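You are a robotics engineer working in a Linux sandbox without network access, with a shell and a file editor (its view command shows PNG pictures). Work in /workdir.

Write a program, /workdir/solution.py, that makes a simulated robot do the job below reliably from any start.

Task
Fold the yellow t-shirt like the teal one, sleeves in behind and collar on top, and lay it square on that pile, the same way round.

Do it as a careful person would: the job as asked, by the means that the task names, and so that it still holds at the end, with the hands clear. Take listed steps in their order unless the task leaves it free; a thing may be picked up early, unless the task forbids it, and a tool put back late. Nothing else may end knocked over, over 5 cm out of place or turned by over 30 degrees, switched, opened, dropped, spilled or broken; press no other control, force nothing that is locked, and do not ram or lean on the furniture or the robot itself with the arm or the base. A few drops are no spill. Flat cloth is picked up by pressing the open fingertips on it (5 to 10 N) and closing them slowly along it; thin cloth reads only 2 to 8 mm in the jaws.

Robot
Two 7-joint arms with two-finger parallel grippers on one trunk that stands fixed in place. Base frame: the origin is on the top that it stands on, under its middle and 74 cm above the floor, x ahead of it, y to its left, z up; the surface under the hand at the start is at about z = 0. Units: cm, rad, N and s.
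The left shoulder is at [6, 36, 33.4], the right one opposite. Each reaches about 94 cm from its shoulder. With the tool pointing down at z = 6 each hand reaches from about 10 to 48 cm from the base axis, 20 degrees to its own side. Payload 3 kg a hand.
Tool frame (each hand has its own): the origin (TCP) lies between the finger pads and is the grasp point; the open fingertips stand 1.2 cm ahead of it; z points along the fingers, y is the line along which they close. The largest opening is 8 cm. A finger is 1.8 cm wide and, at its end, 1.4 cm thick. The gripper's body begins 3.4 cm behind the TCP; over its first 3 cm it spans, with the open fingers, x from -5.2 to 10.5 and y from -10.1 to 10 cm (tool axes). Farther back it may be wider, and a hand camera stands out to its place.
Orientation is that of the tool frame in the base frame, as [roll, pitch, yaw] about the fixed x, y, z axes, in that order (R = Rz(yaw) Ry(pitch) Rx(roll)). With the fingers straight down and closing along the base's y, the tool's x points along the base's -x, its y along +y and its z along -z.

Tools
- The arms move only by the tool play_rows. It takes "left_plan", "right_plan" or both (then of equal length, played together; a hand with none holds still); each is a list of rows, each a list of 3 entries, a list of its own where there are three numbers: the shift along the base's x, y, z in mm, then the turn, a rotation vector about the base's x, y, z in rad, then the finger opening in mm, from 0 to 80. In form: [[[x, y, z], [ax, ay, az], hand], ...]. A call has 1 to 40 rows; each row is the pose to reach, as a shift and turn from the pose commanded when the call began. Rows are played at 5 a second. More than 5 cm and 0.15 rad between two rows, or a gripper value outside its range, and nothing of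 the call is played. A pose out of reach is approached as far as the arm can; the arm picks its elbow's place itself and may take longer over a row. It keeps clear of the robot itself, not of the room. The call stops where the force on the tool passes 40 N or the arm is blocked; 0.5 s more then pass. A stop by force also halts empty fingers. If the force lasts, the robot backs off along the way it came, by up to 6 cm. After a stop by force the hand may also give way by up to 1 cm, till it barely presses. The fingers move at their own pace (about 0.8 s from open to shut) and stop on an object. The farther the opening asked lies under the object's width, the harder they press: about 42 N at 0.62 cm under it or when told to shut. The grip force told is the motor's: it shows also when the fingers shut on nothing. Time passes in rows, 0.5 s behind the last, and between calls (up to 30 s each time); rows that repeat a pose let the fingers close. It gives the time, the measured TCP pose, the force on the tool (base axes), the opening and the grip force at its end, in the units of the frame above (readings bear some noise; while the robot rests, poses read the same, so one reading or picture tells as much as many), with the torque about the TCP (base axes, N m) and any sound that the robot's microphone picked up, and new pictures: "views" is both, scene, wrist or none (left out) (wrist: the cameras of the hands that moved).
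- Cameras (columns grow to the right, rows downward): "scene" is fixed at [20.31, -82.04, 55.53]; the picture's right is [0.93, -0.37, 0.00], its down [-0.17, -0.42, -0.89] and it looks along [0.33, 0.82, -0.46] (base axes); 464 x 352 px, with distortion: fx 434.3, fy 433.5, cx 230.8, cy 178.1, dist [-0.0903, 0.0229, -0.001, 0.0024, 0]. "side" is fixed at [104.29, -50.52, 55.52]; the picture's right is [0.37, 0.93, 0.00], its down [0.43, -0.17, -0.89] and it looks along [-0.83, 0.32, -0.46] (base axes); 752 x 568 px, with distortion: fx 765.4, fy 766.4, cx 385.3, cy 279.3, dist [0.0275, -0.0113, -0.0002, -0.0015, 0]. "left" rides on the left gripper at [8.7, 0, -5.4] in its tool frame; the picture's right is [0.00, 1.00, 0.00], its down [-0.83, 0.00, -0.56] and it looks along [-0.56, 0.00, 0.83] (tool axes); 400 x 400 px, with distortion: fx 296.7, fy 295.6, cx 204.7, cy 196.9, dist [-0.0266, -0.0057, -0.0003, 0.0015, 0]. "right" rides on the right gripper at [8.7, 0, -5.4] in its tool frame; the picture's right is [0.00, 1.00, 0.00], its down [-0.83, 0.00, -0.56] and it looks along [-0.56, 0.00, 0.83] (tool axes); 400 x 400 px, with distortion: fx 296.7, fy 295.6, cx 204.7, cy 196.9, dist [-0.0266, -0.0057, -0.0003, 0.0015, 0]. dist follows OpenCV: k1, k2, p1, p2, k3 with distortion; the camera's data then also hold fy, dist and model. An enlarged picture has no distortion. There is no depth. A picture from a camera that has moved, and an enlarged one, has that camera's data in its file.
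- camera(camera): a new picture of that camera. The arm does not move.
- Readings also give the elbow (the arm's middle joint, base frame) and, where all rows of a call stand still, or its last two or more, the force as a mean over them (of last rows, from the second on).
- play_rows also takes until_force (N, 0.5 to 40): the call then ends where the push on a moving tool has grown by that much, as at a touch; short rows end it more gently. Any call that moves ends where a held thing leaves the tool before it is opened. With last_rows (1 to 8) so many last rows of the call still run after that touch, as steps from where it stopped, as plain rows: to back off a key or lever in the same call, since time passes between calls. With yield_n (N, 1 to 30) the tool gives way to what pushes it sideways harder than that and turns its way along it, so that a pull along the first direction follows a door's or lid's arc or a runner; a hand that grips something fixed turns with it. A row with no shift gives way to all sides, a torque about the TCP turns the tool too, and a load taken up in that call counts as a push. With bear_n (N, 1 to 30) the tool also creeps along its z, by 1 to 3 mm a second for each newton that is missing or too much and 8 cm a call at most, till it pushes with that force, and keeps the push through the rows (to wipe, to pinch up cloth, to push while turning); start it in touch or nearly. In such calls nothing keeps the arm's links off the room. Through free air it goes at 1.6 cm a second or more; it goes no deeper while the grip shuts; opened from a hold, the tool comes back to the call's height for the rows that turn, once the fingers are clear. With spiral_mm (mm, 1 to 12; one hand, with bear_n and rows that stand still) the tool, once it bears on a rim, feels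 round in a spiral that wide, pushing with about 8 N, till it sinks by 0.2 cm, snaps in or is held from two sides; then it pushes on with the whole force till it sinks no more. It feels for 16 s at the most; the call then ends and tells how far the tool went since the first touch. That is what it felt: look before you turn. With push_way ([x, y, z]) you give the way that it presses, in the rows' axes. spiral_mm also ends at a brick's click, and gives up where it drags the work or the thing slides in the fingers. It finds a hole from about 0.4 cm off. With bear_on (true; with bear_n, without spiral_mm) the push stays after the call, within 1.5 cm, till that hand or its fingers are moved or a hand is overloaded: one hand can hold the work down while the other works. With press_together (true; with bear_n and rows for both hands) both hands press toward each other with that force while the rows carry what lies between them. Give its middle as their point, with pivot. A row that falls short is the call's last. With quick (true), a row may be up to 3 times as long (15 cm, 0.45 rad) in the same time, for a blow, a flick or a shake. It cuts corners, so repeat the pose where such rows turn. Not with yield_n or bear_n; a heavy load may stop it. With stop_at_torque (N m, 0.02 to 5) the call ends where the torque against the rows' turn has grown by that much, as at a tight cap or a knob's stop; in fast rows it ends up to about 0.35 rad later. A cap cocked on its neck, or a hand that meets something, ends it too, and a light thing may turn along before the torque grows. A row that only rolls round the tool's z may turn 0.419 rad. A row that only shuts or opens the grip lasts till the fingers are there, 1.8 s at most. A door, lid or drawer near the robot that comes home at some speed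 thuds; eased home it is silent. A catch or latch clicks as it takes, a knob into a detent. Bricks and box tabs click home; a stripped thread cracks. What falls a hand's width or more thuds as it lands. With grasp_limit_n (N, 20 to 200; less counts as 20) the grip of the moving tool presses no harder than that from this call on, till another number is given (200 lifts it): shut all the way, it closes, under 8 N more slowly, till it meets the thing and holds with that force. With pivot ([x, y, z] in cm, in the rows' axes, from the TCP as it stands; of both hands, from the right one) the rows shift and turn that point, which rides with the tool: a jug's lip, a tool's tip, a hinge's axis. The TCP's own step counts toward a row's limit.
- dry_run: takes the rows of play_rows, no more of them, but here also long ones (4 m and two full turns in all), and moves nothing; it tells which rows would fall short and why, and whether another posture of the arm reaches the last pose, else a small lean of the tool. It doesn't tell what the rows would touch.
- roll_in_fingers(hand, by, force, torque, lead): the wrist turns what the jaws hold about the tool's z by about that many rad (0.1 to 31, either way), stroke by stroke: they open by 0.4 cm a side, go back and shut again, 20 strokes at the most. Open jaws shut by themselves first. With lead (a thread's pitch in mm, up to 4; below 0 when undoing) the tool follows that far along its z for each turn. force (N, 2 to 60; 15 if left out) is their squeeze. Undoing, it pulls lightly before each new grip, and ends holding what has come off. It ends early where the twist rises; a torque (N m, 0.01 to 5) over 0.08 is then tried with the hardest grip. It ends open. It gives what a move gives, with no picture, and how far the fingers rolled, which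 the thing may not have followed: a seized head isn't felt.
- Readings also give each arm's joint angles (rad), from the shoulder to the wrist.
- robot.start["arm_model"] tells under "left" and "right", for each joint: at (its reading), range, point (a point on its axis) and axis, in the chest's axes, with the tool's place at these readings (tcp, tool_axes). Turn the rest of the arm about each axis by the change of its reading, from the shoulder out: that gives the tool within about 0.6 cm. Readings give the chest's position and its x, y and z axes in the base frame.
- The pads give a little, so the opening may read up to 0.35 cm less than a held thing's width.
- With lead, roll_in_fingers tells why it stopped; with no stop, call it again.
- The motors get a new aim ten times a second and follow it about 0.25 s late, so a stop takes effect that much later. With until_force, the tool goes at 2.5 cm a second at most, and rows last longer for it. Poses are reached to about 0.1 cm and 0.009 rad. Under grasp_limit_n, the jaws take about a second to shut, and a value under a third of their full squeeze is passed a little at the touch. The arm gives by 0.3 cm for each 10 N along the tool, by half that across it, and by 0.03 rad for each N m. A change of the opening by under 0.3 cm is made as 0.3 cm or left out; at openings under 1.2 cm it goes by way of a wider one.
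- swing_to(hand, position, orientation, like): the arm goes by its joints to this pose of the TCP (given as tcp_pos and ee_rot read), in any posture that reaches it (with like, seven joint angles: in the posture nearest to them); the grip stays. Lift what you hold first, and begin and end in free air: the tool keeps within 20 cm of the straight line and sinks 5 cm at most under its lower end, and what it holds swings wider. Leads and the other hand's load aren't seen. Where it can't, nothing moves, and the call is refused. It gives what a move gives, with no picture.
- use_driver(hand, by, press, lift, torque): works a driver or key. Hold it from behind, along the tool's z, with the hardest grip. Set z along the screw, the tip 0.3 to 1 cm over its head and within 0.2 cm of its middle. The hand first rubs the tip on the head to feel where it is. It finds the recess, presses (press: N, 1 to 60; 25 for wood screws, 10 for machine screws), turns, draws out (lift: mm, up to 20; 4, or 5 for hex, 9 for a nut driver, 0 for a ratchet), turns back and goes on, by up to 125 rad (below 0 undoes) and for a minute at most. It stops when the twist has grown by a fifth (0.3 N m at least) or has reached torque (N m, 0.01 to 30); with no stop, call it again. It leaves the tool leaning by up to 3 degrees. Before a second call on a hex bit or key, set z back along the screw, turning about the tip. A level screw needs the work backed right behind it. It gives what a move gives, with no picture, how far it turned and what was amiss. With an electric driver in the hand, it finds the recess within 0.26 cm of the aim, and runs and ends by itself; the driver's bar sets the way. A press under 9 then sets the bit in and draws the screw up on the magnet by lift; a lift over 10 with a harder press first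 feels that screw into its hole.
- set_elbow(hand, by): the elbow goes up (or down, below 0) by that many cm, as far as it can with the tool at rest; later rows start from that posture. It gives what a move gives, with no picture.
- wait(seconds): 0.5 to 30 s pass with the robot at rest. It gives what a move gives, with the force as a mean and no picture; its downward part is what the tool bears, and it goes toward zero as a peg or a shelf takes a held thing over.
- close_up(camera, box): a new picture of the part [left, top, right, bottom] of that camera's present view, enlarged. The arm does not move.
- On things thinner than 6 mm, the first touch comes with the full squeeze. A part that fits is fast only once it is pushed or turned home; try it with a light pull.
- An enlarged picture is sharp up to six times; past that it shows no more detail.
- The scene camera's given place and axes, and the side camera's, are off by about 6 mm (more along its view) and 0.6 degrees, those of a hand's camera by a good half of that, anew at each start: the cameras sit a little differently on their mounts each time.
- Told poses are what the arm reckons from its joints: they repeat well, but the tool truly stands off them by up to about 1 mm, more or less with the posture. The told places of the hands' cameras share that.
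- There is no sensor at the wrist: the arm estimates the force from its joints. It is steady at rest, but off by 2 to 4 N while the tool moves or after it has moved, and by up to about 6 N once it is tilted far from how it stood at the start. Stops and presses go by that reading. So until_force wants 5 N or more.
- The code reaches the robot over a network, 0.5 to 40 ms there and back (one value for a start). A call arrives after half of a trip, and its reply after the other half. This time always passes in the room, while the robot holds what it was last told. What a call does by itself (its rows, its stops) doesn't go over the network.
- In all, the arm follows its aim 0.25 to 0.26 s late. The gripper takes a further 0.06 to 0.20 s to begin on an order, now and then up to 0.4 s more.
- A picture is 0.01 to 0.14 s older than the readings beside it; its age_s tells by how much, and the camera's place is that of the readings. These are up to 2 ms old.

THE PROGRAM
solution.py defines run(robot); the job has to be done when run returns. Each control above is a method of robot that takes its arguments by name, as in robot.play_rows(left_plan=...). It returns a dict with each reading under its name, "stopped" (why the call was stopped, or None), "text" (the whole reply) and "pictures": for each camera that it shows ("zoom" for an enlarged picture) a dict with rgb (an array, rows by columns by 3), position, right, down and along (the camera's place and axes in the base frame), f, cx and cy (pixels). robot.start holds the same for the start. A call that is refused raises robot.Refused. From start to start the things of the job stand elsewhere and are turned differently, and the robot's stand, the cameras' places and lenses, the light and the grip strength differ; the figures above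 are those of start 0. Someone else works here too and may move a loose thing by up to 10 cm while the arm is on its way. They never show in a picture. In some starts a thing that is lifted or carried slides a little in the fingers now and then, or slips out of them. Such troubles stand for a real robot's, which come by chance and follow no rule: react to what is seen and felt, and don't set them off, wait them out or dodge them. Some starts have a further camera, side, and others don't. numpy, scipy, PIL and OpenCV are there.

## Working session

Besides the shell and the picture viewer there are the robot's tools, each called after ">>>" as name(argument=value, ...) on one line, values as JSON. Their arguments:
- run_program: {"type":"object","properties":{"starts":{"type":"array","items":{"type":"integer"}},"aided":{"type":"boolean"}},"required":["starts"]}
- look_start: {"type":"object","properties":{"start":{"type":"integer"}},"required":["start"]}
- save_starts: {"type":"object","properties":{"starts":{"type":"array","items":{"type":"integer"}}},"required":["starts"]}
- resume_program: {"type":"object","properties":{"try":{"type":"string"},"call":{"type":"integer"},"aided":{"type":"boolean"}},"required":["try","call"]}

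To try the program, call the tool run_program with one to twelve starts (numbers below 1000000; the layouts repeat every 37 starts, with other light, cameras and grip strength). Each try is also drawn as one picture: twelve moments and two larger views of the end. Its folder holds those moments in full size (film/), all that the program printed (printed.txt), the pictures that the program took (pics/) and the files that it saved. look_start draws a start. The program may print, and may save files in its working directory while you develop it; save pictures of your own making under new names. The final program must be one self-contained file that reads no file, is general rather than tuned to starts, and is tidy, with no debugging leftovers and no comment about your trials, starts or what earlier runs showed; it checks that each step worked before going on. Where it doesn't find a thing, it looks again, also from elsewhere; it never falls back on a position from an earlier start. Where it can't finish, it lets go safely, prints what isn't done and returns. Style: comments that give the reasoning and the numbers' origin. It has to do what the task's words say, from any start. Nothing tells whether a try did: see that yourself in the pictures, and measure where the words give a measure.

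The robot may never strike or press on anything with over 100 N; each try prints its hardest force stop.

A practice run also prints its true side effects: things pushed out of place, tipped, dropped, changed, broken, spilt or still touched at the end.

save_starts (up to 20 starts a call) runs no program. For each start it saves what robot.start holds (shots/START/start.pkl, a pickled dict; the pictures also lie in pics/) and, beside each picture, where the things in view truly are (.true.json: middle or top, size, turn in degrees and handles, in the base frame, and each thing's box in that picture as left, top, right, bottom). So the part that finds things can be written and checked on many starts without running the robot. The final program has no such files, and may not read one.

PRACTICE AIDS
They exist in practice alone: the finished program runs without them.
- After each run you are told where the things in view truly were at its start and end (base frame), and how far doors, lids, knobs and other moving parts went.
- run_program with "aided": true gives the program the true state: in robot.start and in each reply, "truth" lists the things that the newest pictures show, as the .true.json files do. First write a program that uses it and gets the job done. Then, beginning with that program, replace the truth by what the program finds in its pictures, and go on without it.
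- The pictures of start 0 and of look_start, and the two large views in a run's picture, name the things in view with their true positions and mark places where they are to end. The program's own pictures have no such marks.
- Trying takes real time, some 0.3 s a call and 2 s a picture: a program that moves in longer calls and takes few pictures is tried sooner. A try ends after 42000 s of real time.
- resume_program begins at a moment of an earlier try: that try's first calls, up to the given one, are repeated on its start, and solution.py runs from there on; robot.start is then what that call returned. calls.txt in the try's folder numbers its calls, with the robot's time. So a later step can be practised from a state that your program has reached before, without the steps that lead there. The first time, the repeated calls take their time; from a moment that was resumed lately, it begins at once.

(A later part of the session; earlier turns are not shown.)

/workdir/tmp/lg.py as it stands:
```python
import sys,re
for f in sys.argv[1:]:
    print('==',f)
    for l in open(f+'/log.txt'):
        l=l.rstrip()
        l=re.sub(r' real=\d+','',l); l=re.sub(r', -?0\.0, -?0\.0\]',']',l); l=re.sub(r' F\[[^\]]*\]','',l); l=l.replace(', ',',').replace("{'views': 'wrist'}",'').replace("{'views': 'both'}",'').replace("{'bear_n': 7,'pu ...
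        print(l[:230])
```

View /workdir/tmp/b.png

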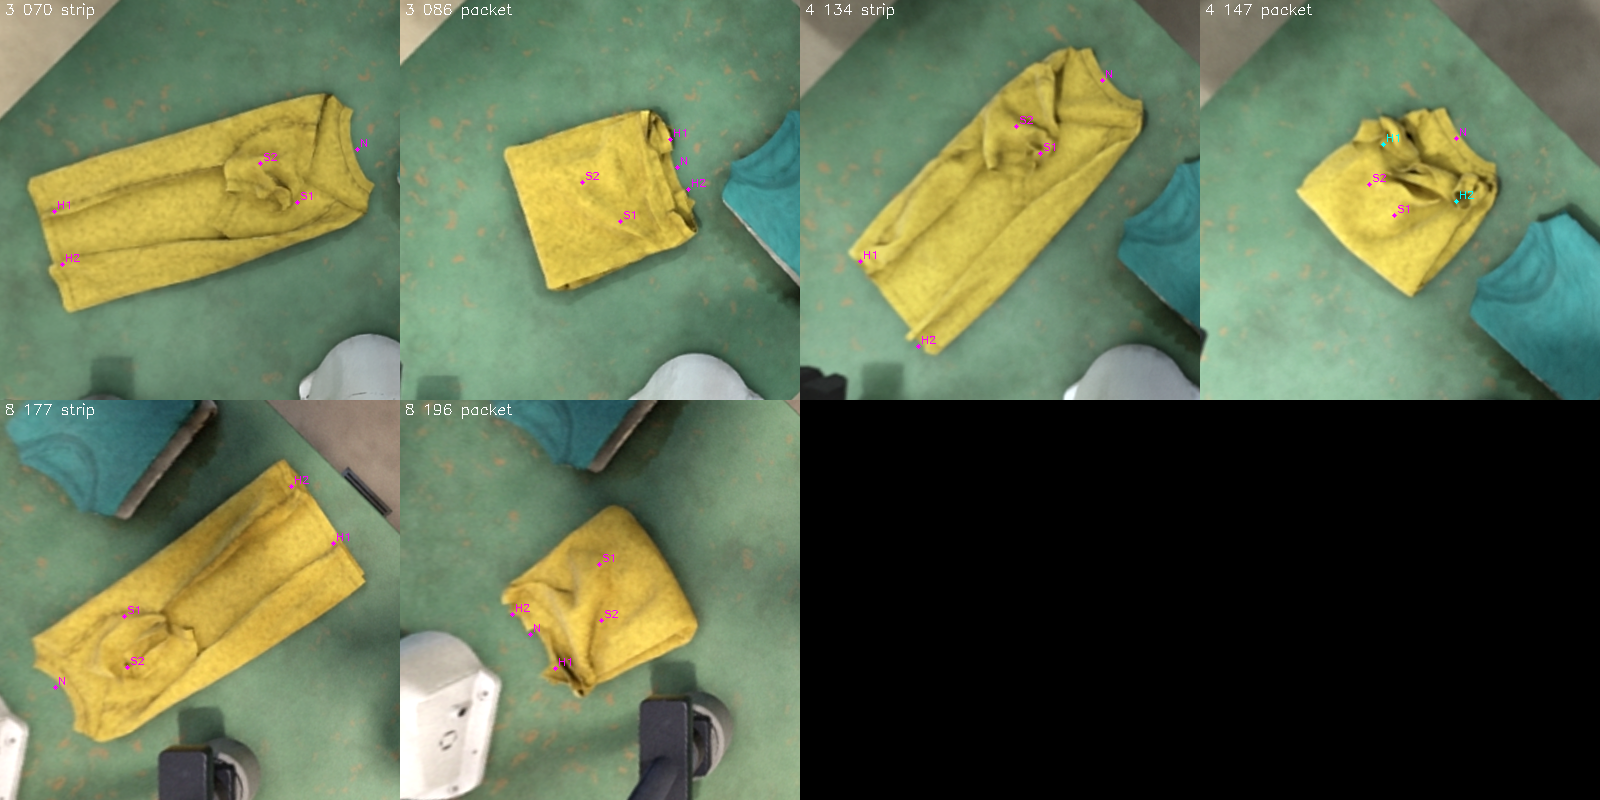

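View /workdir/tmp/a.png

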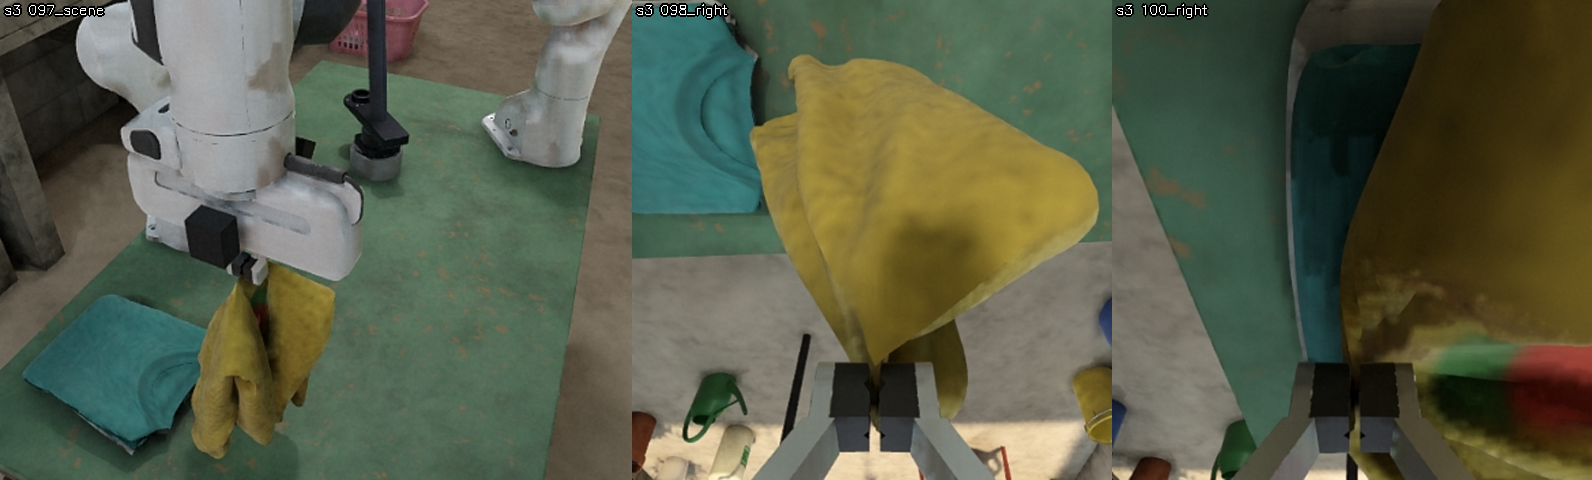

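```bash
cd /workdir && python tmp/lg.py runs/016_start3 | grep "^m[0-9]" | head -0; grep "^m[0-9]\|LOOK.*PICS\|WATCH.*PICS\|still\|stretch\|plan cost" runs/016_start3/log.txt | sed -E 's/ F\[[^]]*\]//g; s/, /,/g; s/ e[0-9]+//g' | cut -c1-150; for s in 0 3 4 9 11 21 30 12 15 1 5 8; do echo -n "$s: "; grep "^m[0-9]" runs/016_start$s/log.txt | tail -1 | cut -c1-26; done
```

```text
m1 t=2.7 real=9 rows=swing l:[38.0,24.0,63.2,-0.0,-0.5,-0.0] w8.0  
m2 t=5.6 real=19 rows=swing r:[38.1,-24.0,63.1,0.0,-0.5,0.0] w8.0  
m3 t=30.7 real=184 rows=swing l:[36.6,45.4,42.0,-0.5,-0.0,0.0] w8.0  
m4 t=35.4 real=200 rows=swing r:[58.5,-33.0,18.5,2.7,-0.0,0.0] w8.0  
plan cost 0.64 extra 0.64 tries 0 swings 1
m5 t=36.8 real=207 rows=2 r:[58.5,-33.0,10.5,2.7,0.0,0.0] w2.75  
   still 0.03 0.0
m6 t=38.3 real=261 rows=5 r:[58.5,-33.0,1.9,2.7,0.0,-0.0] w2.75  
m7 t=44.4 real=689 rows=4 r:[58.5,-33.1,1.5,2.7,-0.0,-0.0] w0.37 {'bear_n': 7,'push_way': [0,0,-1]} 
m8 t=50.7 real=969 rows=29 r:[54.5,-28.8,21.8,2.3,-0.0,0.0] w0.36  
m9 t=53.5 real=1019 rows=swing l:[38.7,-4.9,30.7,0.0,-0.6,-0.0] w8.0  
WATCH cone PICS 018
m10 t=56.0 real=1069 rows=swing l:[28.6,-7.3,18.6,-0.7,-0.0,0.0] w8.0  
plan cost 0.46 extra 0.29 tries 0 swings 1
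m11 t=57.4 real=1099 rows=2 l:[28.6,-7.3,10.4,-0.7,0.0,0.0] w2.95 r:[54.4,-28.8,21.8,2.4,-0.0,0.0] w0.36  
   still 0.0 0.0
m12 t=58.9 real=1136 rows=5 l:[28.6,-7.4,1.8,-0.7,-0.0,-0.0] w2.95  
m13 t=65.0 real=1298 rows=4 l:[28.6,-7.4,1.5,-0.7,0.0,-0.0] w0.36 {'bear_n': 7,'push_way': [0,0,-1]} 
m14 t=69.5 real=1408 rows=16 l:[58.5,22.4,36.8,-1.2,0.0,-0.0] w0.35 r:[72.0,-14.6,37.0,1.9,0.0,-0.0] w0.36  
m15 t=71.8 real=1462 rows=9 l:[57.0,26.4,37.0,-1.2,-0.0,0.0] w0.35 r:[73.5,-18.7,37.0,1.9,0.0,-0.0] w0.36 {'until_force': 6} 
stretch lacking -0.06
m16 t=76.1 real=1580 rows=15 l:[14.3,9.5,2.7,-1.2,-0.1,0.3] w0.35 r:[30.2,-33.3,2.6,1.9,-0.3,-0.0] w0.36  
m17 t=77.8 real=1620 rows=4 l:[15.6,6.2,14.1,-1.2,-0.1,0.3] w8.0 r:[33.8,-33.0,14.2,1.9,-0.3,-0.0] w8.0  
m18 t=79.5 real=1625 rows=swing l:[33.9,15.0,49.8,-1.5,-0.0,0.1] w8.0  
m19 t=81.4 real=1630 rows=swing r:[34.0,-23.4,49.1,1.4,-0.0,-0.2] w8.0  
LOOK open PICS 036
m20 t=85.6 real=1644 rows=swing l:[20.0,7.5,17.7,-0.4,-0.3,0.1] w8.0  
m21 t=87.8 real=1650 rows=swing r:[49.1,-6.2,18.5,2.7,0.0,-0.0] w8.0  
plan cost 3.01 extra 2.75 tries 0 swings 1
m22 t=89.2 real=1655 rows=2 l:[17.8,8.6,10.1,-0.4,-0.3,0.1] w3.02 r:[49.1,-6.2,10.5,2.7,-0.0,0.0] w2.97  
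   still 0.0 0.0
   still 0.0 0.0
m23 t=90.8 real=1678 rows=5 l:[15.4,9.6,2.0,-0.4,-0.3,0.1] w3.02 r:[49.2,-6.2,1.8,2.7,0.0,0.0] w2.97  
m24 t=96.9 real=1865 rows=4 l:[15.5,9.6,1.8,-0.4,-0.3,0.1] w0.41 r:[49.2,-6.2,1.5,2.7,0.0,0.0] w0.4 {'bear_n': 7,'push_way': [0,0,-1]} 
m25 t=100.6 real=1961 rows=16 l:[56.3,15.8,39.8,-1.1,-0.0,0.0] w0.39 r:[74.1,-17.4,39.7,2.1,-0.0,0.0] w0.39  
m26 t=101.5 real=1978 rows=2 l:[55.9,16.4,40.0,-1.1,0.0,0.0] w0.39 r:[74.6,-18.0,39.9,2.1,-0.0,-0.0] w0.39 {'until_force': 6} 
stretch lacking 0.0
m27 t=106.4 real=2111 rows=22 l:[21.4,3.5,2.6,-1.4,-0.0,-0.0] w0.39 r:[29.6,-34.1,2.8,1.8,-0.3,-0.0] w0.39  
m28 t=108.6 real=2152 rows=4 l:[21.7,3.6,14.7,-1.4,-0.0,-0.0] w7.96 r:[33.1,-33.8,14.2,1.8,-0.3,-0.0] w8.0  
m29 t=110.8 real=2158 rows=swing l:[33.3,10.1,50.1,-1.5,-0.0,0.1] w7.96  
m30 t=112.7 real=2163 rows=swing r:[33.5,-28.4,48.8,1.4,-0.0,-0.2] w8.0  
LOOK side PICS 055
m31 t=115.2 real=2171 rows=swing l:[39.1,9.4,18.5,-1.0,0.0,0.0] w7.96  
m32 t=117.5 real=2176 rows=swing r:[56.6,-16.4,18.5,2.2,-0.0,-0.0] w8.0  
plan cost 0.05 extra 0.0 tries 0 swings 1
m33 t=118.9 real=2181 rows=2 l:[39.0,9.4,10.5,-1.0,-0.0,0.0] w2.77 r:[56.5,-16.4,10.5,2.2,0.0,0.0] w2.79  
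   still 0.0 0.0
   still 0.0 0.0
m34 t=120.4 real=2197 rows=5 l:[39.0,9.4,1.8,-1.0,0.0,0.0] w2.77 r:[56.6,-16.3,1.8,2.2,0.0,0.0] w2.79  
m35 t=122.5 real=2248 rows=4 l:[39.1,9.3,1.5,-1.0,-0.0,-0.0] w0.23 r:[56.6,-16.4,1.5,2.2,0.0,-0.0] w0.2 {'bear_n': 7,'push_way': [0,0,-1]} 
m36 t=126.0 real=2359 rows=15 l:[30.1,6.6,2.8,-1.6,-0.0,0.0] w0.23 r:[30.8,-24.2,3.2,1.6,-0.3,-0.1] w0.19  
m37 t=127.8 real=2408 rows=4 l:[30.2,6.6,14.8,-1.6,0.0,0.0] w7.96 r:[34.0,-22.8,14.8,1.6,-0.3,-0.1] w8.0  
m38 t=129.9 real=2413 rows=swing l:[30.4,9.8,50.1,-1.6,0.0,0.1] w7.96  
m39 t=132.0 real=2418 rows=swing r:[30.4,-28.8,48.7,1.6,-0.0,-0.2] w8.0  
LOOK strip PICS 070
m40 t=136.1 real=2429 rows=swing l:[12.5,1.9,18.5,0.3,0.0,0.0] w7.96  
m41 t=139.0 real=2436 rows=swing r:[43.3,11.4,18.0,3.4,-0.2,-0.1] w8.0  
plan cost 0.41 extra 0.0 tries 1 swings 1
m42 t=141.5 real=2446 rows=3 l:[16.0,3.0,10.2,0.3,0.2,0.1] w3.42 r:[35.4,8.9,10.2,3.4,-0.2,-0.1] w3.35  
   still 0.0 0.0
   still 0.0 0.0
m43 t=143.1 real=2461 rows=5 l:[18.3,3.6,2.2,0.3,0.2,0.1] w3.42 r:[33.2,8.2,2.2,3.4,-0.2,-0.1] w3.35  
m44 t=145.6 real=2534 rows=4 l:[18.2,3.6,1.8,0.3,0.2,0.1] w0.41 r:[33.2,8.3,1.7,3.4,-0.2,-0.1] w0.43 {'bear_n': 7,'push_way': [0,0,-1]} 
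m45 t=149.7 real=2682 rows=18 l:[29.4,-32.6,4.1,0.3,-0.0,-0.0] w0.41 r:[44.5,-28.2,3.9,3.4,-0.5,-0.1] w0.42  
m46 t=152.2 real=2733 rows=4 l:[29.5,-32.6,16.1,0.3,-0.0,-0.0] w8.0 r:[50.6,-27.0,14.2,3.4,-0.5,-0.1] w7.99  
m47 t=157.2 real=2745 rows=swing l:[32.9,4.1,50.5,-1.5,-0.0,0.0] w8.0  
m48 t=160.6 real=2752 rows=swing r:[33.2,-34.6,48.3,1.4,-0.0,-0.3] w7.99  
LOOK packet PICS 086
m49 t=163.3 real=2760 rows=swing l:[36.6,45.5,42.0,-0.5,0.0,0.0] w8.0  
m50 t=164.7 real=2763 rows=swing r:[36.1,-48.0,36.6,1.2,-0.2,-0.6] w7.99  
WATCH pile PICS 089
m51 t=167.7 real=2771 rows=swing r:[31.6,-14.6,18.5,0.3,0.0,-0.0] w7.99  
plan cost 0.29 extra 0.06 tries 0 swings 1
m52 t=168.7 real=2774 rows=2 r:[31.7,-14.6,10.6,0.3,-0.0,-0.0] w3.99  
   still 0.0 0.0
m53 t=170.2 real=2795 rows=5 r:[31.7,-14.6,2.7,0.3,-0.0,0.0] w3.99  
m54 t=172.9 real=2904 rows=4 r:[31.7,-14.6,2.2,0.3,0.0,0.0] w0.28 {'bear_n': 7,'push_way': [0,0,-1]} 
m55 t=177.6 real=3041 rows=21 r:[49.3,-37.9,29.2,-0.8,0.0,-0.0] w0.26  
m56 t=181.5 real=3150 rows=17 r:[27.0,-58.1,7.0,-0.8,-0.0,0.0] w0.28  
m57 t=183.6 real=3189 rows=4 r:[27.0,-58.1,19.0,-0.8,-0.0,0.0] w7.97  
m58 t=185.7 real=3194 rows=swing r:[37.6,-54.0,36.6,-0.6,-0.5,0.3] w7.97  
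WATCH END PICS 103
0: m99 t=315.7 real=5132 rows
3: m58 t=185.7 real=3194 rows
4: m97 t=318.9 real=5249 rows
9: m104 t=318.9 real=5288 row
11: m95 t=293.8 real=4742 rows
21: m66 t=166.9 real=1802 rows
30: m128 t=419.0 real=4486 row
12: m118 t=397.7 real=3977 row
15: m92 t=295.4 real=4276 rows
1: m131 t=397.3 real=6016 row
5: m115 t=353.8 real=4928 row
8: m129 t=397.5 real=6463 row
```

```bash
cd /workdir && cat > tmp/pinches.py <<'E'
import sys,re,glob
for d in sys.argv[1:]:
    L=[l for l in open(d+'/log.txt')]
    M=[(i,l) for i,l in enumerate(L) if re.match(r'm\d+ ',l)]
    for (i0,a),(i1,b) in zip(M,M[1:]):
        if 'bear_n' in b:
            dt=float(re.search(r't=([\d.]+)',b)[1])-float(re.search(r't=([\d.]+)',a)[1])
            o=[]
            A={m[0]:m[1:] for m in re.findall(r'([lr]):\[([^\]]*)\] F\[([^\]]*)\] w([\d.]+)',a)}
            for h,p,F,w in re.findall(r'([lr]):\[([^\]]*)\] F\[([^\]]*)\] w([\d.]+)',b):
                p=[float(x) for x in p.split(',')]; pa=[float(x) for x in A[h][0].split(',')]
                o.append(f"{h} z{pa[2]}>{p[2]} ln{(p[4]**2+p[5]**2)**.5:.1f} F{A[h][1].split(',')[2].strip()}>{F.split(',')[2].strip()} w{w}"+(' EMPTY' if float(w)<0.1 else ''))
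            if len(sys.argv)<4 or 'EMPTY' in ''.join(o): print(d[-7:],b.split()[0],f'{dt:.1f}s',' | '.join(o),[l.strip()[:150] for l in L[i1+1:i1+3] if l.startswith('     |')])
E
python tmp/pinches.py runs/016_start3 runs/016_start5; python tmp/pinches.py runs/016_start{11,15,8,1}; grep -A1 -B3 "slipped" runs/016_start1/log.txt | cut -c1-260; grep "still" runs/016_start21/log.txt | head -5 | tr '\n' ' '; cat runs/016_start*/log.txt | grep still | awk '$2>0.03||$3>0.05' | sort | uniq -c
```

```text
_start3 m7 6.1s r z1.9>1.5 ln0.0 F0.1>7.1 w0.37 []
_start3 m13 6.1s l z1.8>1.5 ln0.0 F0.8>7.5 w0.36 []
_start3 m24 6.1s l z2.0>1.8 ln0.3 F0.6>6.9 w0.41 | r z1.8>1.5 ln0.0 F0.1>6.8 w0.4 []
_start3 m35 2.1s l z1.8>1.5 ln0.0 F2.1>6.8 w0.23 | r z1.8>1.5 ln0.0 F2.1>8.0 w0.2 []
_start3 m44 2.5s l z2.2>1.8 ln0.2 F2.8>6.0 w0.41 | r z2.2>1.7 ln0.2 F0.2>7.5 w0.43 []
_start3 m54 2.7s r z2.7>2.2 ln0.0 F2.2>5.7 w0.28 []
_start5 m7 2.1s l z1.9>1.5 ln0.0 F1.2>6.2 w0.24 []
_start5 m13 6.2s r z1.7>1.6 ln0.0 F1.1>7.3 w0.42 []
_start5 m24 2.4s l z2.0>1.6 ln0.3 F2.6>7.4 w0.0 EMPTY []
_start5 m32 2.3s l z1.9>1.6 ln0.3 F1.7>6.7 w0.0 EMPTY []
_start5 m40 6.1s l z2.0>1.6 ln0.3 F1.9>7.0 w0.0 EMPTY []
_start5 m48 6.2s l z2.0>1.6 ln0.3 F3.5>8.6 w0.0 EMPTY []
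_start5 m56 1.7s l z1.9>1.6 ln0.3 F1.8>6.7 w0.0 EMPTY []
_start5 m64 2.0s l z2.0>1.7 ln0.3 F1.2>7.1 w0.15 []
_start5 m70 6.2s r z1.7>1.4 ln0.0 F-0.5>7.3 w0.33 []
_start5 m84 6.1s l z1.8>1.7 ln0.0 F3.6>6.5 w0.0 EMPTY | r z1.8>1.5 ln0.0 F0.2>6.8 w0.3 []
_start5 m92 6.1s l z1.7>1.6 ln0.0 F2.4>7.4 w0.42 | r z1.7>1.5 ln0.0 F0.5>6.7 w0.36 []
_start5 m103 6.1s l z1.8>1.5 ln0.0 F1.5>7.4 w0.24 []
_start5 m109 2.6s r z1.8>1.6 ln0.0 F2.0>6.9 w0.42 []
start11 m54 2.0s r z1.8>1.6 ln0.0 F1.8>5.6 w0.0 EMPTY []
start11 m92 6.2s l z1.9>1.7 ln0.2 F0.6>7.2 w0.02 EMPTY []
start15 m68 6.1s l z2.0>1.7 ln0.0 F0.9>7.0 w0.64 | r z2.2>1.6 ln0.2 F0.9>6.7 w0.0 EMPTY []
_start8 m95 6.2s l z1.7>1.5 ln0.0 F0.4>6.5 w0.0 EMPTY | r z1.7>1.5 ln0.0 F0.3>7.1 w0.27 []
m38 t=125.6 real=2243 rows=4 l:[20.9, 24.7, 1.7, 0.0, -0.6, -0.0] F[1.3, -1.8, 7.4] w0.23 e3 r:[41.4, -6.6, 1.5, 2.2, 0.0, 0.0] F[-1.0, -0.5, 7.5] w0.1 e0 {'bear_n': 7, 'push_way': [0, 0, -1]} 
SIDE berth [26.0, 6.0] 130 -1 drag 9 rough 0 flap on top True
m39 t=128.9 real=2331 rows=14 l:[40.1, 41.4, 39.9, 0.1, -0.0, 0.0] F[-0.1, 0.8, -1.2] w0.23 e10 r:[64.9, 11.1, 39.8, 2.3, 0.2, 0.2] F[-1.7, -3.1, -2.3] w0.07 e0  
SETBACK the cloth slipped out of the fingers
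m40 t=131.1 real=2365 rows=4 r:[62.2, 9.0, 51.3, 2.3, 0.2, 0.2] F[-0.5, -3.2, -2.1] w7.99 e0  
   still 0.0 0.0    still 0.0 0.0    still 0.15 0.0    still 0.14 0.0    still 0.15 0.0       2    still 0.14 0.0
      6    still 0.15 0.0
```

```bash
cd /workdir && grep -E "^m(2[0-4]|32|64) |plan cost|dry|clash" runs/016_start5/log.txt | cut -c1-200 | head -24; python - <<'E'
import re,glob,collections
C=collections.defaultdict(list)
for f in glob.glob('/workdir/runs/01[0-26]_start*/log.txt'):
    for b in open(f):
        if 'bear_n' in b and b.startswith('m'):
            for h,p,F,w in re.findall(r'([lr]):\[([^\]]*)\] F\[([^\]]*)\] w([\d.]+)',b):
                p=[float(x) for x in p.split(',')]
                if len(p)<6: continue
                C[(f.split('/')[3][:3],round((p[4]**2+p[5]**2)**.5*10/2)*2)].append(float(w))
for k in sorted(C): v=C[k]; print(k,len(v),'empty',sum(x<0.1 for x in v),'thin',sum(0.1<=x<0.17 for x in v))
E
```

```text
plan cost 1.7 extra 1.7 tries 0 swings 1
plan cost 0.55 extra 0.48 tries 0 swings 1
m20 t=78.1 real=1491 rows=swing l:[50.1, 54.9, 18.0, -2.3, -0.2, -0.2] F[-0.3, 0.0, 1.3] w8.01 e0  
m21 t=80.9 real=1498 rows=swing r:[36.6, -45.5, 42.0, 0.5, 0.0, 0.0] F[-0.4, -0.3, 0.6] w8.01 e0  
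plan cost 1.53 extra 1.48 tries 0 swings 1
m22 t=82.4 real=1502 rows=2 l:[48.8, 53.5, 10.2, -2.3, -0.2, -0.2] F[-0.1, 0.1, 1.1] w2.76 e0  
m23 t=83.9 real=1517 rows=5 l:[47.2, 51.8, 2.0, -2.3, -0.2, -0.2] F[-0.2, 1.2, 2.6] w2.76 e0  
m24 t=86.3 real=1587 rows=4 l:[47.3, 51.8, 1.6, -2.3, -0.2, -0.2] F[-1.1, 0.9, 7.4] w0.0 e0 {'bear_n': 7, 'push_way': [0, 0, -1]} 
plan cost 1.53 extra 1.48 tries 0 swings 1
m32 t=105.7 real=1780 rows=4 l:[47.0, 51.4, 1.6, -2.3, -0.2, -0.2] F[-2.3, -0.3, 6.7] w0.0 e0 {'bear_n': 7, 'push_way': [0, 0, -1]} 
plan cost 1.53 extra 1.48 tries 0 swings 1
plan cost 1.53 extra 1.48 tries 0 swings 1
plan cost 1.53 extra 1.48 tries 0 swings 1
plan cost 1.53 extra 1.48 tries 0 swings 1
m64 t=188.9 real=2529 rows=4 l:[47.1, 50.3, 1.7, -2.3, -0.2, -0.2] F[-0.8, -0.2, 7.1] w0.15 e0 {'bear_n': 7, 'push_way': [0, 0, -1]} 
plan cost 0.38 extra 0.16 tries 0 swings 1
   dry right stop 11 of 12 [6.1, 15.4, 2.7, 0.4, -0.3, -0.1] ["the arm would meet the robot's body; short by 0.1 cm and 0.14 rad"]
plan cost 5.39 extra 5.16 tries 1 swings 1
   dry right stop 11 of 12 [6.1, 15.4, 2.7, 0.4, -0.3, -0.1] ["the arm would meet the robot's body; short by 0.1 cm and 0.14 rad"]
plan cost 5.64 extra 5.41 tries 1 swings 1
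plan cost 1.58 extra 1.48 tries 0 swings 1
plan cost 0.41 extra 0.19 tries 0 swings 1
('010', 0) 34 empty 3 thin 0
('010', 2) 12 empty 1 thin 0
('010', 4) 3 empty 1 thin 0
('010', 6) 1 empty 0 thin 0
('011', 0) 21 empty 0 thin 0
('011', 2) 3 empty 0 thin 0
('011', 4) 2 empty 0 thin 0
('011', 6) 4 empty 0 thin 0
('012', 0) 70 empty 2 thin 0
('012', 2) 22 empty 3 thin 0
('012', 4) 14 empty 1 thin 0
('012', 6) 16 empty 0 thin 0
('016', 0) 115 empty 3 thin 1
('016', 2) 22 empty 7 thin 1
('016', 4) 13 empty 0 thin 1
('016', 6) 6 empty 0 thin 0
```

```bash
cd /workdir && for s in 30 12 9; do echo "== $s"; awk '/strip collar/{n++} n==1' runs/016_start$s/log.txt | grep -v "TRUTH\|TEAL\|PICS" | sed -E 's/ F\[[^]]*\]//g; s/, /,/g' | cut -c1-190 | awk '/dry|clash/{n++; if(n>9) next}1' | head -32; done
```

```text
== 30
strip collar 0.12 [0.15,0.01] 0.06 edges [[8.7,8.8,8.7,8.6,8.7,8.7,8.6,8.7,8.7,8.7,8.6,8.8],[8.6,8.7,8.6,8.6,8.7,8.7,8.7,8.6,8.6,8.7,8.5,8.6]] bottom [-42.37,-43.08]
   swing refused left [5.4,-11.4,17.7,-4.0,0.2,-0.2] it found no way there; nothing moved
m70 t=231.0 real=3938 rows=swing r:[33.1,5.7,17.9,3.9,-0.2,-0.2] w7.99 e0  
   swing refused left [5.4,-11.4,17.7,-4.0,0.2,-0.2] it found no way there; nothing moved
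m71 t=234.7 real=3949 rows=swing r:[36.6,-45.4,42.0,0.5,0.0,0.0] w7.99 e0  
   swing refused left [5.4,-11.4,17.7,-4.0,0.2,-0.2] it found no way there; nothing moved
m72 t=238.3 real=3959 rows=swing r:[33.1,5.7,17.9,3.9,-0.2,-0.2] w7.99 e0  
   swing refused left [6.0,-12.1,18.0,-0.8,0.2,-0.2] it found no way there; nothing moved
   swing refused left [6.0,-12.1,18.0,-0.8,0.2,-0.2] it found no way there; nothing moved
m73 t=242.1 real=3968 rows=swing r:[36.6,-45.5,42.0,0.5,0.0,0.0] w7.99 e0  
   swing refused left [6.0,-12.1,18.0,-0.8,0.2,-0.2] it found no way there; nothing moved
m74 t=245.9 real=3978 rows=swing r:[33.0,5.8,17.9,3.9,-0.2,-0.2] w7.99 e0  
   swing refused left [8.1,-10.1,17.7,-4.6,0.0,-0.3] it found no way there; nothing moved
   swing refused right [34.2,3.7,18.0,3.4,-0.2,-0.1] it found no way there; nothing moved
   swing refused left [8.1,-10.1,17.7,-4.6,0.0,-0.3] it found no way there; nothing moved
   swing refused right [34.2,3.7,18.0,3.4,-0.2,-0.1] it found no way there; nothing moved
m75 t=249.7 real=3994 rows=swing r:[36.6,-45.4,42.0,0.5,-0.0,0.0] w7.99 e0  
m76 t=253.5 real=4003 rows=swing l:[8.0,-10.1,17.8,-4.6,0.0,-0.3] w7.97 e0  
m77 t=256.6 real=4011 rows=swing r:[34.2,3.7,17.9,3.4,-0.2,-0.1] w7.99 e0  
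   clash ('left','right') stop 1
   swing refused left [33.1,5.9,18.0,-2.4,-0.2,-0.2] it found no way there; nothing moved
   swing refused right [13.0,-12.0,17.7,0.7,-0.2,-0.2] it found no way there; nothing moved
   swing refused left [33.1,5.9,18.0,-2.4,-0.2,-0.2] it found no way there; nothing moved
   swing refused right [13.0,-12.0,17.7,0.7,-0.2,-0.2] it found no way there; nothing moved
m78 t=259.9 real=4020 rows=swing r:[36.5,-45.4,42.0,0.5,0.0,-0.0] w7.99 e0  
m79 t=262.0 real=4026 rows=swing l:[33.1,6.0,18.0,-2.4,-0.2,-0.2] w7.97 e1  
m80 t=265.3 real=4033 rows=swing r:[13.1,-12.0,17.7,0.7,-0.2,-0.2] w7.99 e2  
   dry left stop 4 of 6 [38.7,-19.0,16.9,-2.5,0.2,-0.3] ['joint 1 at its end (1 is at the shoulder); short by 4.5 cm and 0.017 rad']
   swing refused left [5.4,-11.4,17.7,-4.0,0.2,-0.2] it found no way there; nothing moved
   swing refused right [33.1,5.7,18.0,3.9,-0.2,-0.2] it found no way there; nothing moved
   swing refused left [5.4,-11.4,17.7,-4.0,0.2,-0.2] it found no way there; nothing moved
   swing refused right [33.1,5.7,18.0,3.9,-0.2,-0.2] it found no way there; nothing moved
== 12
strip collar 0.2 [0.25,-0.0] 0.02 edges [[8.5,8.4,8.4,8.7,8.7,8.8,8.8,8.9,8.7,8.8,8.9,8.8],[8.0,8.6,8.9,7.9,8.7,8.9,8.8,8.7,8.7,8.8,8.9,8.4]] bottom [-42.08,-41.92]
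   swing refused left [5.7,-11.6,18.1,-4.0,0.2,-0.1] it found no way there; nothing moved
m60 t=191.5 real=3477 rows=swing r:[33.4,6.5,17.9,3.8,-0.2,-0.2] w8.01 e0  
   swing refused left [5.7,-11.6,18.1,-4.0,0.2,-0.1] it found no way there; nothing moved
m61 t=195.1 real=3485 rows=swing r:[36.6,-45.5,42.0,0.5,0.0,-0.0] w8.01 e0  
   swing refused left [5.7,-11.6,18.1,-4.0,0.2,-0.1] it found no way there; nothing moved
m62 t=198.7 real=3493 rows=swing r:[33.4,6.5,18.0,3.8,-0.2,-0.2] w8.01 e0  
   swing refused left [5.8,-10.1,18.0,-0.9,0.2,-0.2] it found no way there; nothing moved
   swing refused right [34.5,4.4,18.0,3.3,-0.2,-0.0] it found no way there; nothing moved
   swing refused left [5.8,-10.1,18.0,-0.9,0.2,-0.2] it found no way there; nothing moved
   swing refused right [34.5,4.4,18.0,3.3,-0.2,-0.0] it found no way there; nothing moved
m63 t=202.4 real=3503 rows=swing r:[36.6,-45.5,42.0,0.5,0.0,0.0] w8.01 e0  
   swing refused left [5.8,-10.1,18.0,-0.9,0.2,-0.2] it found no way there; nothing moved
   swing refused right [34.5,4.4,18.0,3.3,-0.2,-0.0] it found no way there; nothing moved
m64 t=205.0 real=3510 rows=swing l:[33.4,6.7,17.9,-2.5,-0.2,-0.2] w8.01 e0  
m65 t=207.4 real=3515 rows=swing r:[14.2,-12.9,17.7,0.2,-0.3,-0.1] w8.01 e8  
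   clash ('left','right') stop 2
   swing refused left [5.3,-9.5,17.7,-4.0,0.2,-0.2] it found no way there; nothing moved
   swing refused right [33.5,6.4,18.0,3.8,-0.2,-0.2] it found no way there; nothing moved
   swing refused left [5.3,-9.5,17.7,-4.0,0.2,-0.2] it found no way there; nothing moved
   swing refused right [33.5,6.4,18.0,3.8,-0.2,-0.2] it found no way there; nothing moved
m66 t=210.0 real=3521 rows=swing r:[36.5,-45.5,42.0,0.5,0.0,0.0] w8.01 e0  
m67 t=211.9 real=3526 rows=swing l:[5.3,-9.4,17.7,-4.0,0.2,-0.2] w8.01 e0  
m68 t=215.5 real=3533 rows=swing r:[33.5,6.4,18.0,3.8,-0.2,-0.2] w8.01 e0  
   clash ('left','right') stop 1
m69 t=221.2 real=3546 rows=swing l:[8.6,-13.6,18.5,0.2,-0.0,-0.0] w8.01 e0  
m70 t=227.1 real=3559 rows=swing r:[36.3,-3.9,16.0,-0.9,-0.3,0.4] w8.01 e1  
   clash ('left','right') stop 1
m71 t=232.8 real=3572 rows=swing l:[33.4,6.7,17.9,-2.4,-0.2,-0.2] w8.01 e0  
m72 t=234.7 real=3577 rows=swing r:[14.1,-13.0,17.7,0.2,-0.3,-0.1] w8.01 e8  
   clash ('left','right') stop 2
SETBACK the arms have no way for the next step
== 9
strip collar 0.11 [-0.17,-0.15] 0.0 edges [[8.7,8.8,8.8,8.8,8.8,8.8,8.7,8.8,8.6,8.8,9.1,9.1],[8.4,8.8,8.8,9.0,8.9,8.9,8.8,8.8,8.8,8.7,8.7,8.6]] bottom [-42.94,-42.55]
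m39 t=128.3 real=2158 rows=swing l:[29.0,5.9,18.0,-2.3,-0.2,-0.2] w7.95 e2  
m40 t=130.7 real=2164 rows=swing r:[11.6,-14.6,17.8,0.9,-0.2,-0.2] w7.99 e12  
   dry left stop 4 of 6 [38.6,-16.3,16.5,-2.2,0.2,-0.3] ['joint 1 at its end (1 is at the shoulder); short by 0.9 cm and 0.0 rad']
   dry left stop 4 of 6 [38.7,-16.4,16.5,-2.2,0.1,-0.2] ['joint 1 at its end (1 is at the shoulder); short by 2.2 cm and 0.052 rad']
   dry left stop 4 of 6 [37.5,-15.4,17.2,-2.2,0.1,-0.2] ['joint 1 at its end (1 is at the shoulder); short by 1.2 cm and 0.052 rad']
   dry left stop 4 of 6 [38.6,-16.3,16.5,-2.2,0.2,-0.3] ['joint 1 at its end (1 is at the shoulder); short by 0.9 cm and 0.0 rad']
   dry left stop 4 of 6 [38.7,-16.4,16.5,-2.2,0.1,-0.2] ['joint 1 at its end (1 is at the shoulder); short by 2.2 cm and 0.052 rad']
   dry left stop 4 of 6 [38.6,-16.3,16.5,-1.7,0.2,-0.3] ['joint 1 at its end (1 is at the shoulder); short by 0.9 cm and 0.0 rad']
   dry left stop 4 of 6 [37.5,-15.4,17.2,-2.2,0.1,-0.2] ['joint 1 at its end (1 is at the shoulder); short by 1.2 cm and 0.052 rad']
   dry left stop 4 of 6 [38.6,-16.3,16.5,-2.2,0.2,-0.3] ['joint 1 at its end (1 is at the shoulder); short by 0.9 cm and 0.0 rad']
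   dry left stop 4 of 6 [38.7,-16.4,16.5,-1.7,0.1,-0.2] ['joint 1 at its end (1 is at the shoulder); short by 2.5 cm and 0.052 rad']
   swing refused left [6.5,-13.3,17.7,-4.4,0.1,-0.3] it found no way there; nothing moved
   swing refused right [30.5,3.9,18.0,3.5,-0.2,-0.1] it found no way there; nothing moved
   swing refused left [6.5,-13.3,17.7,-4.4,0.1,-0.3] it found no way there; nothing moved
   swing refused right [30.5,3.9,18.0,3.5,-0.2,-0.1] it found no way there; nothing moved
m41 t=133.3 real=2182 rows=swing r:[36.6,-45.5,42.0,0.5,-0.0,0.0] w7.99 e0  
   swing refused left [6.5,-13.3,17.7,-4.4,0.1,-0.3] it found no way there; nothing moved
   swing refused right [30.5,3.9,18.0,3.5,-0.2,-0.1] it found no way there; nothing moved
m42 t=135.7 real=2187 rows=swing r:[11.6,-14.6,17.7,0.9,-0.2,-0.2] w7.99 e12  
   swing refused left [6.5,-13.3,17.7,-4.4,0.1,-0.3] it found no way there; nothing moved
   swing refused right [30.5,3.9,18.0,3.5,-0.2,-0.1] it found no way there; nothing moved
   swing refused left [6.5,-13.3,17.7,-4.4,0.1,-0.3] it found no way there; nothing moved
   swing refused right [30.5,3.9,18.0,3.5,-0.2,-0.1] it found no way there; nothing moved
m43 t=138.1 real=2195 rows=swing r:[36.6,-45.5,42.0,0.5,0.0,0.0] w7.99 e0  
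   swing refused left [6.5,-13.3,17.7,-4.4,0.1,-0.3] it found no way there; nothing moved
   swing refused right [30.5,3.9,18.0,3.5,-0.2,-0.1] it found no way there; nothing moved
m44 t=139.6 real=2199 rows=swing l:[27.0,6.9,18.0,-1.8,-0.0,-0.3] w7.95 e2  
m45 t=141.9 real=2204 rows=swing r:[11.7,-14.6,17.7,0.9,-0.2,-0.2] w7.99 e13  
plan cost 3.61 extra 0.0 tries 17 swings 5
m46 t=144.3 real=2213 rows=3 l:[22.2,-0.3,10.3,-1.8,-0.1,-0.2] w3.4 e0 r:[14.6,-11.0,10.1,0.9,-0.2,-0.2] w3.43 e5  
   still 0.0 0.0
```

```bash
cd /workdir && wc -l dev/*.py && cat build.sh
```

```text
   118 dev/a_core.py
    68 dev/air.py
   127 dev/b_arms.py
    46 dev/base0.py
   148 dev/c_plan.py
   156 dev/d_shirt.py
   164 dev/e_see.py
   142 dev/f_moves.py
   271 dev/g_job.py
    27 dev/log.py
    62 dev/x2.py
    27 dev/x3.py
   209 dev/x4.py
   189 dev/x5.py
   334 dev/x6.py
    18 dev/x7.py
    40 dev/x7a.py
  2146 total
#!/bin/sh
cd /workdir; cat dev/a_core.py dev/log.py dev/b_arms.py dev/c_plan.py dev/d_shirt.py dev/e_see.py dev/f_moves.py dev/g_job.py > solution.py
for f in "$@"; do cat dev/$f.py >> solution.py; done
```

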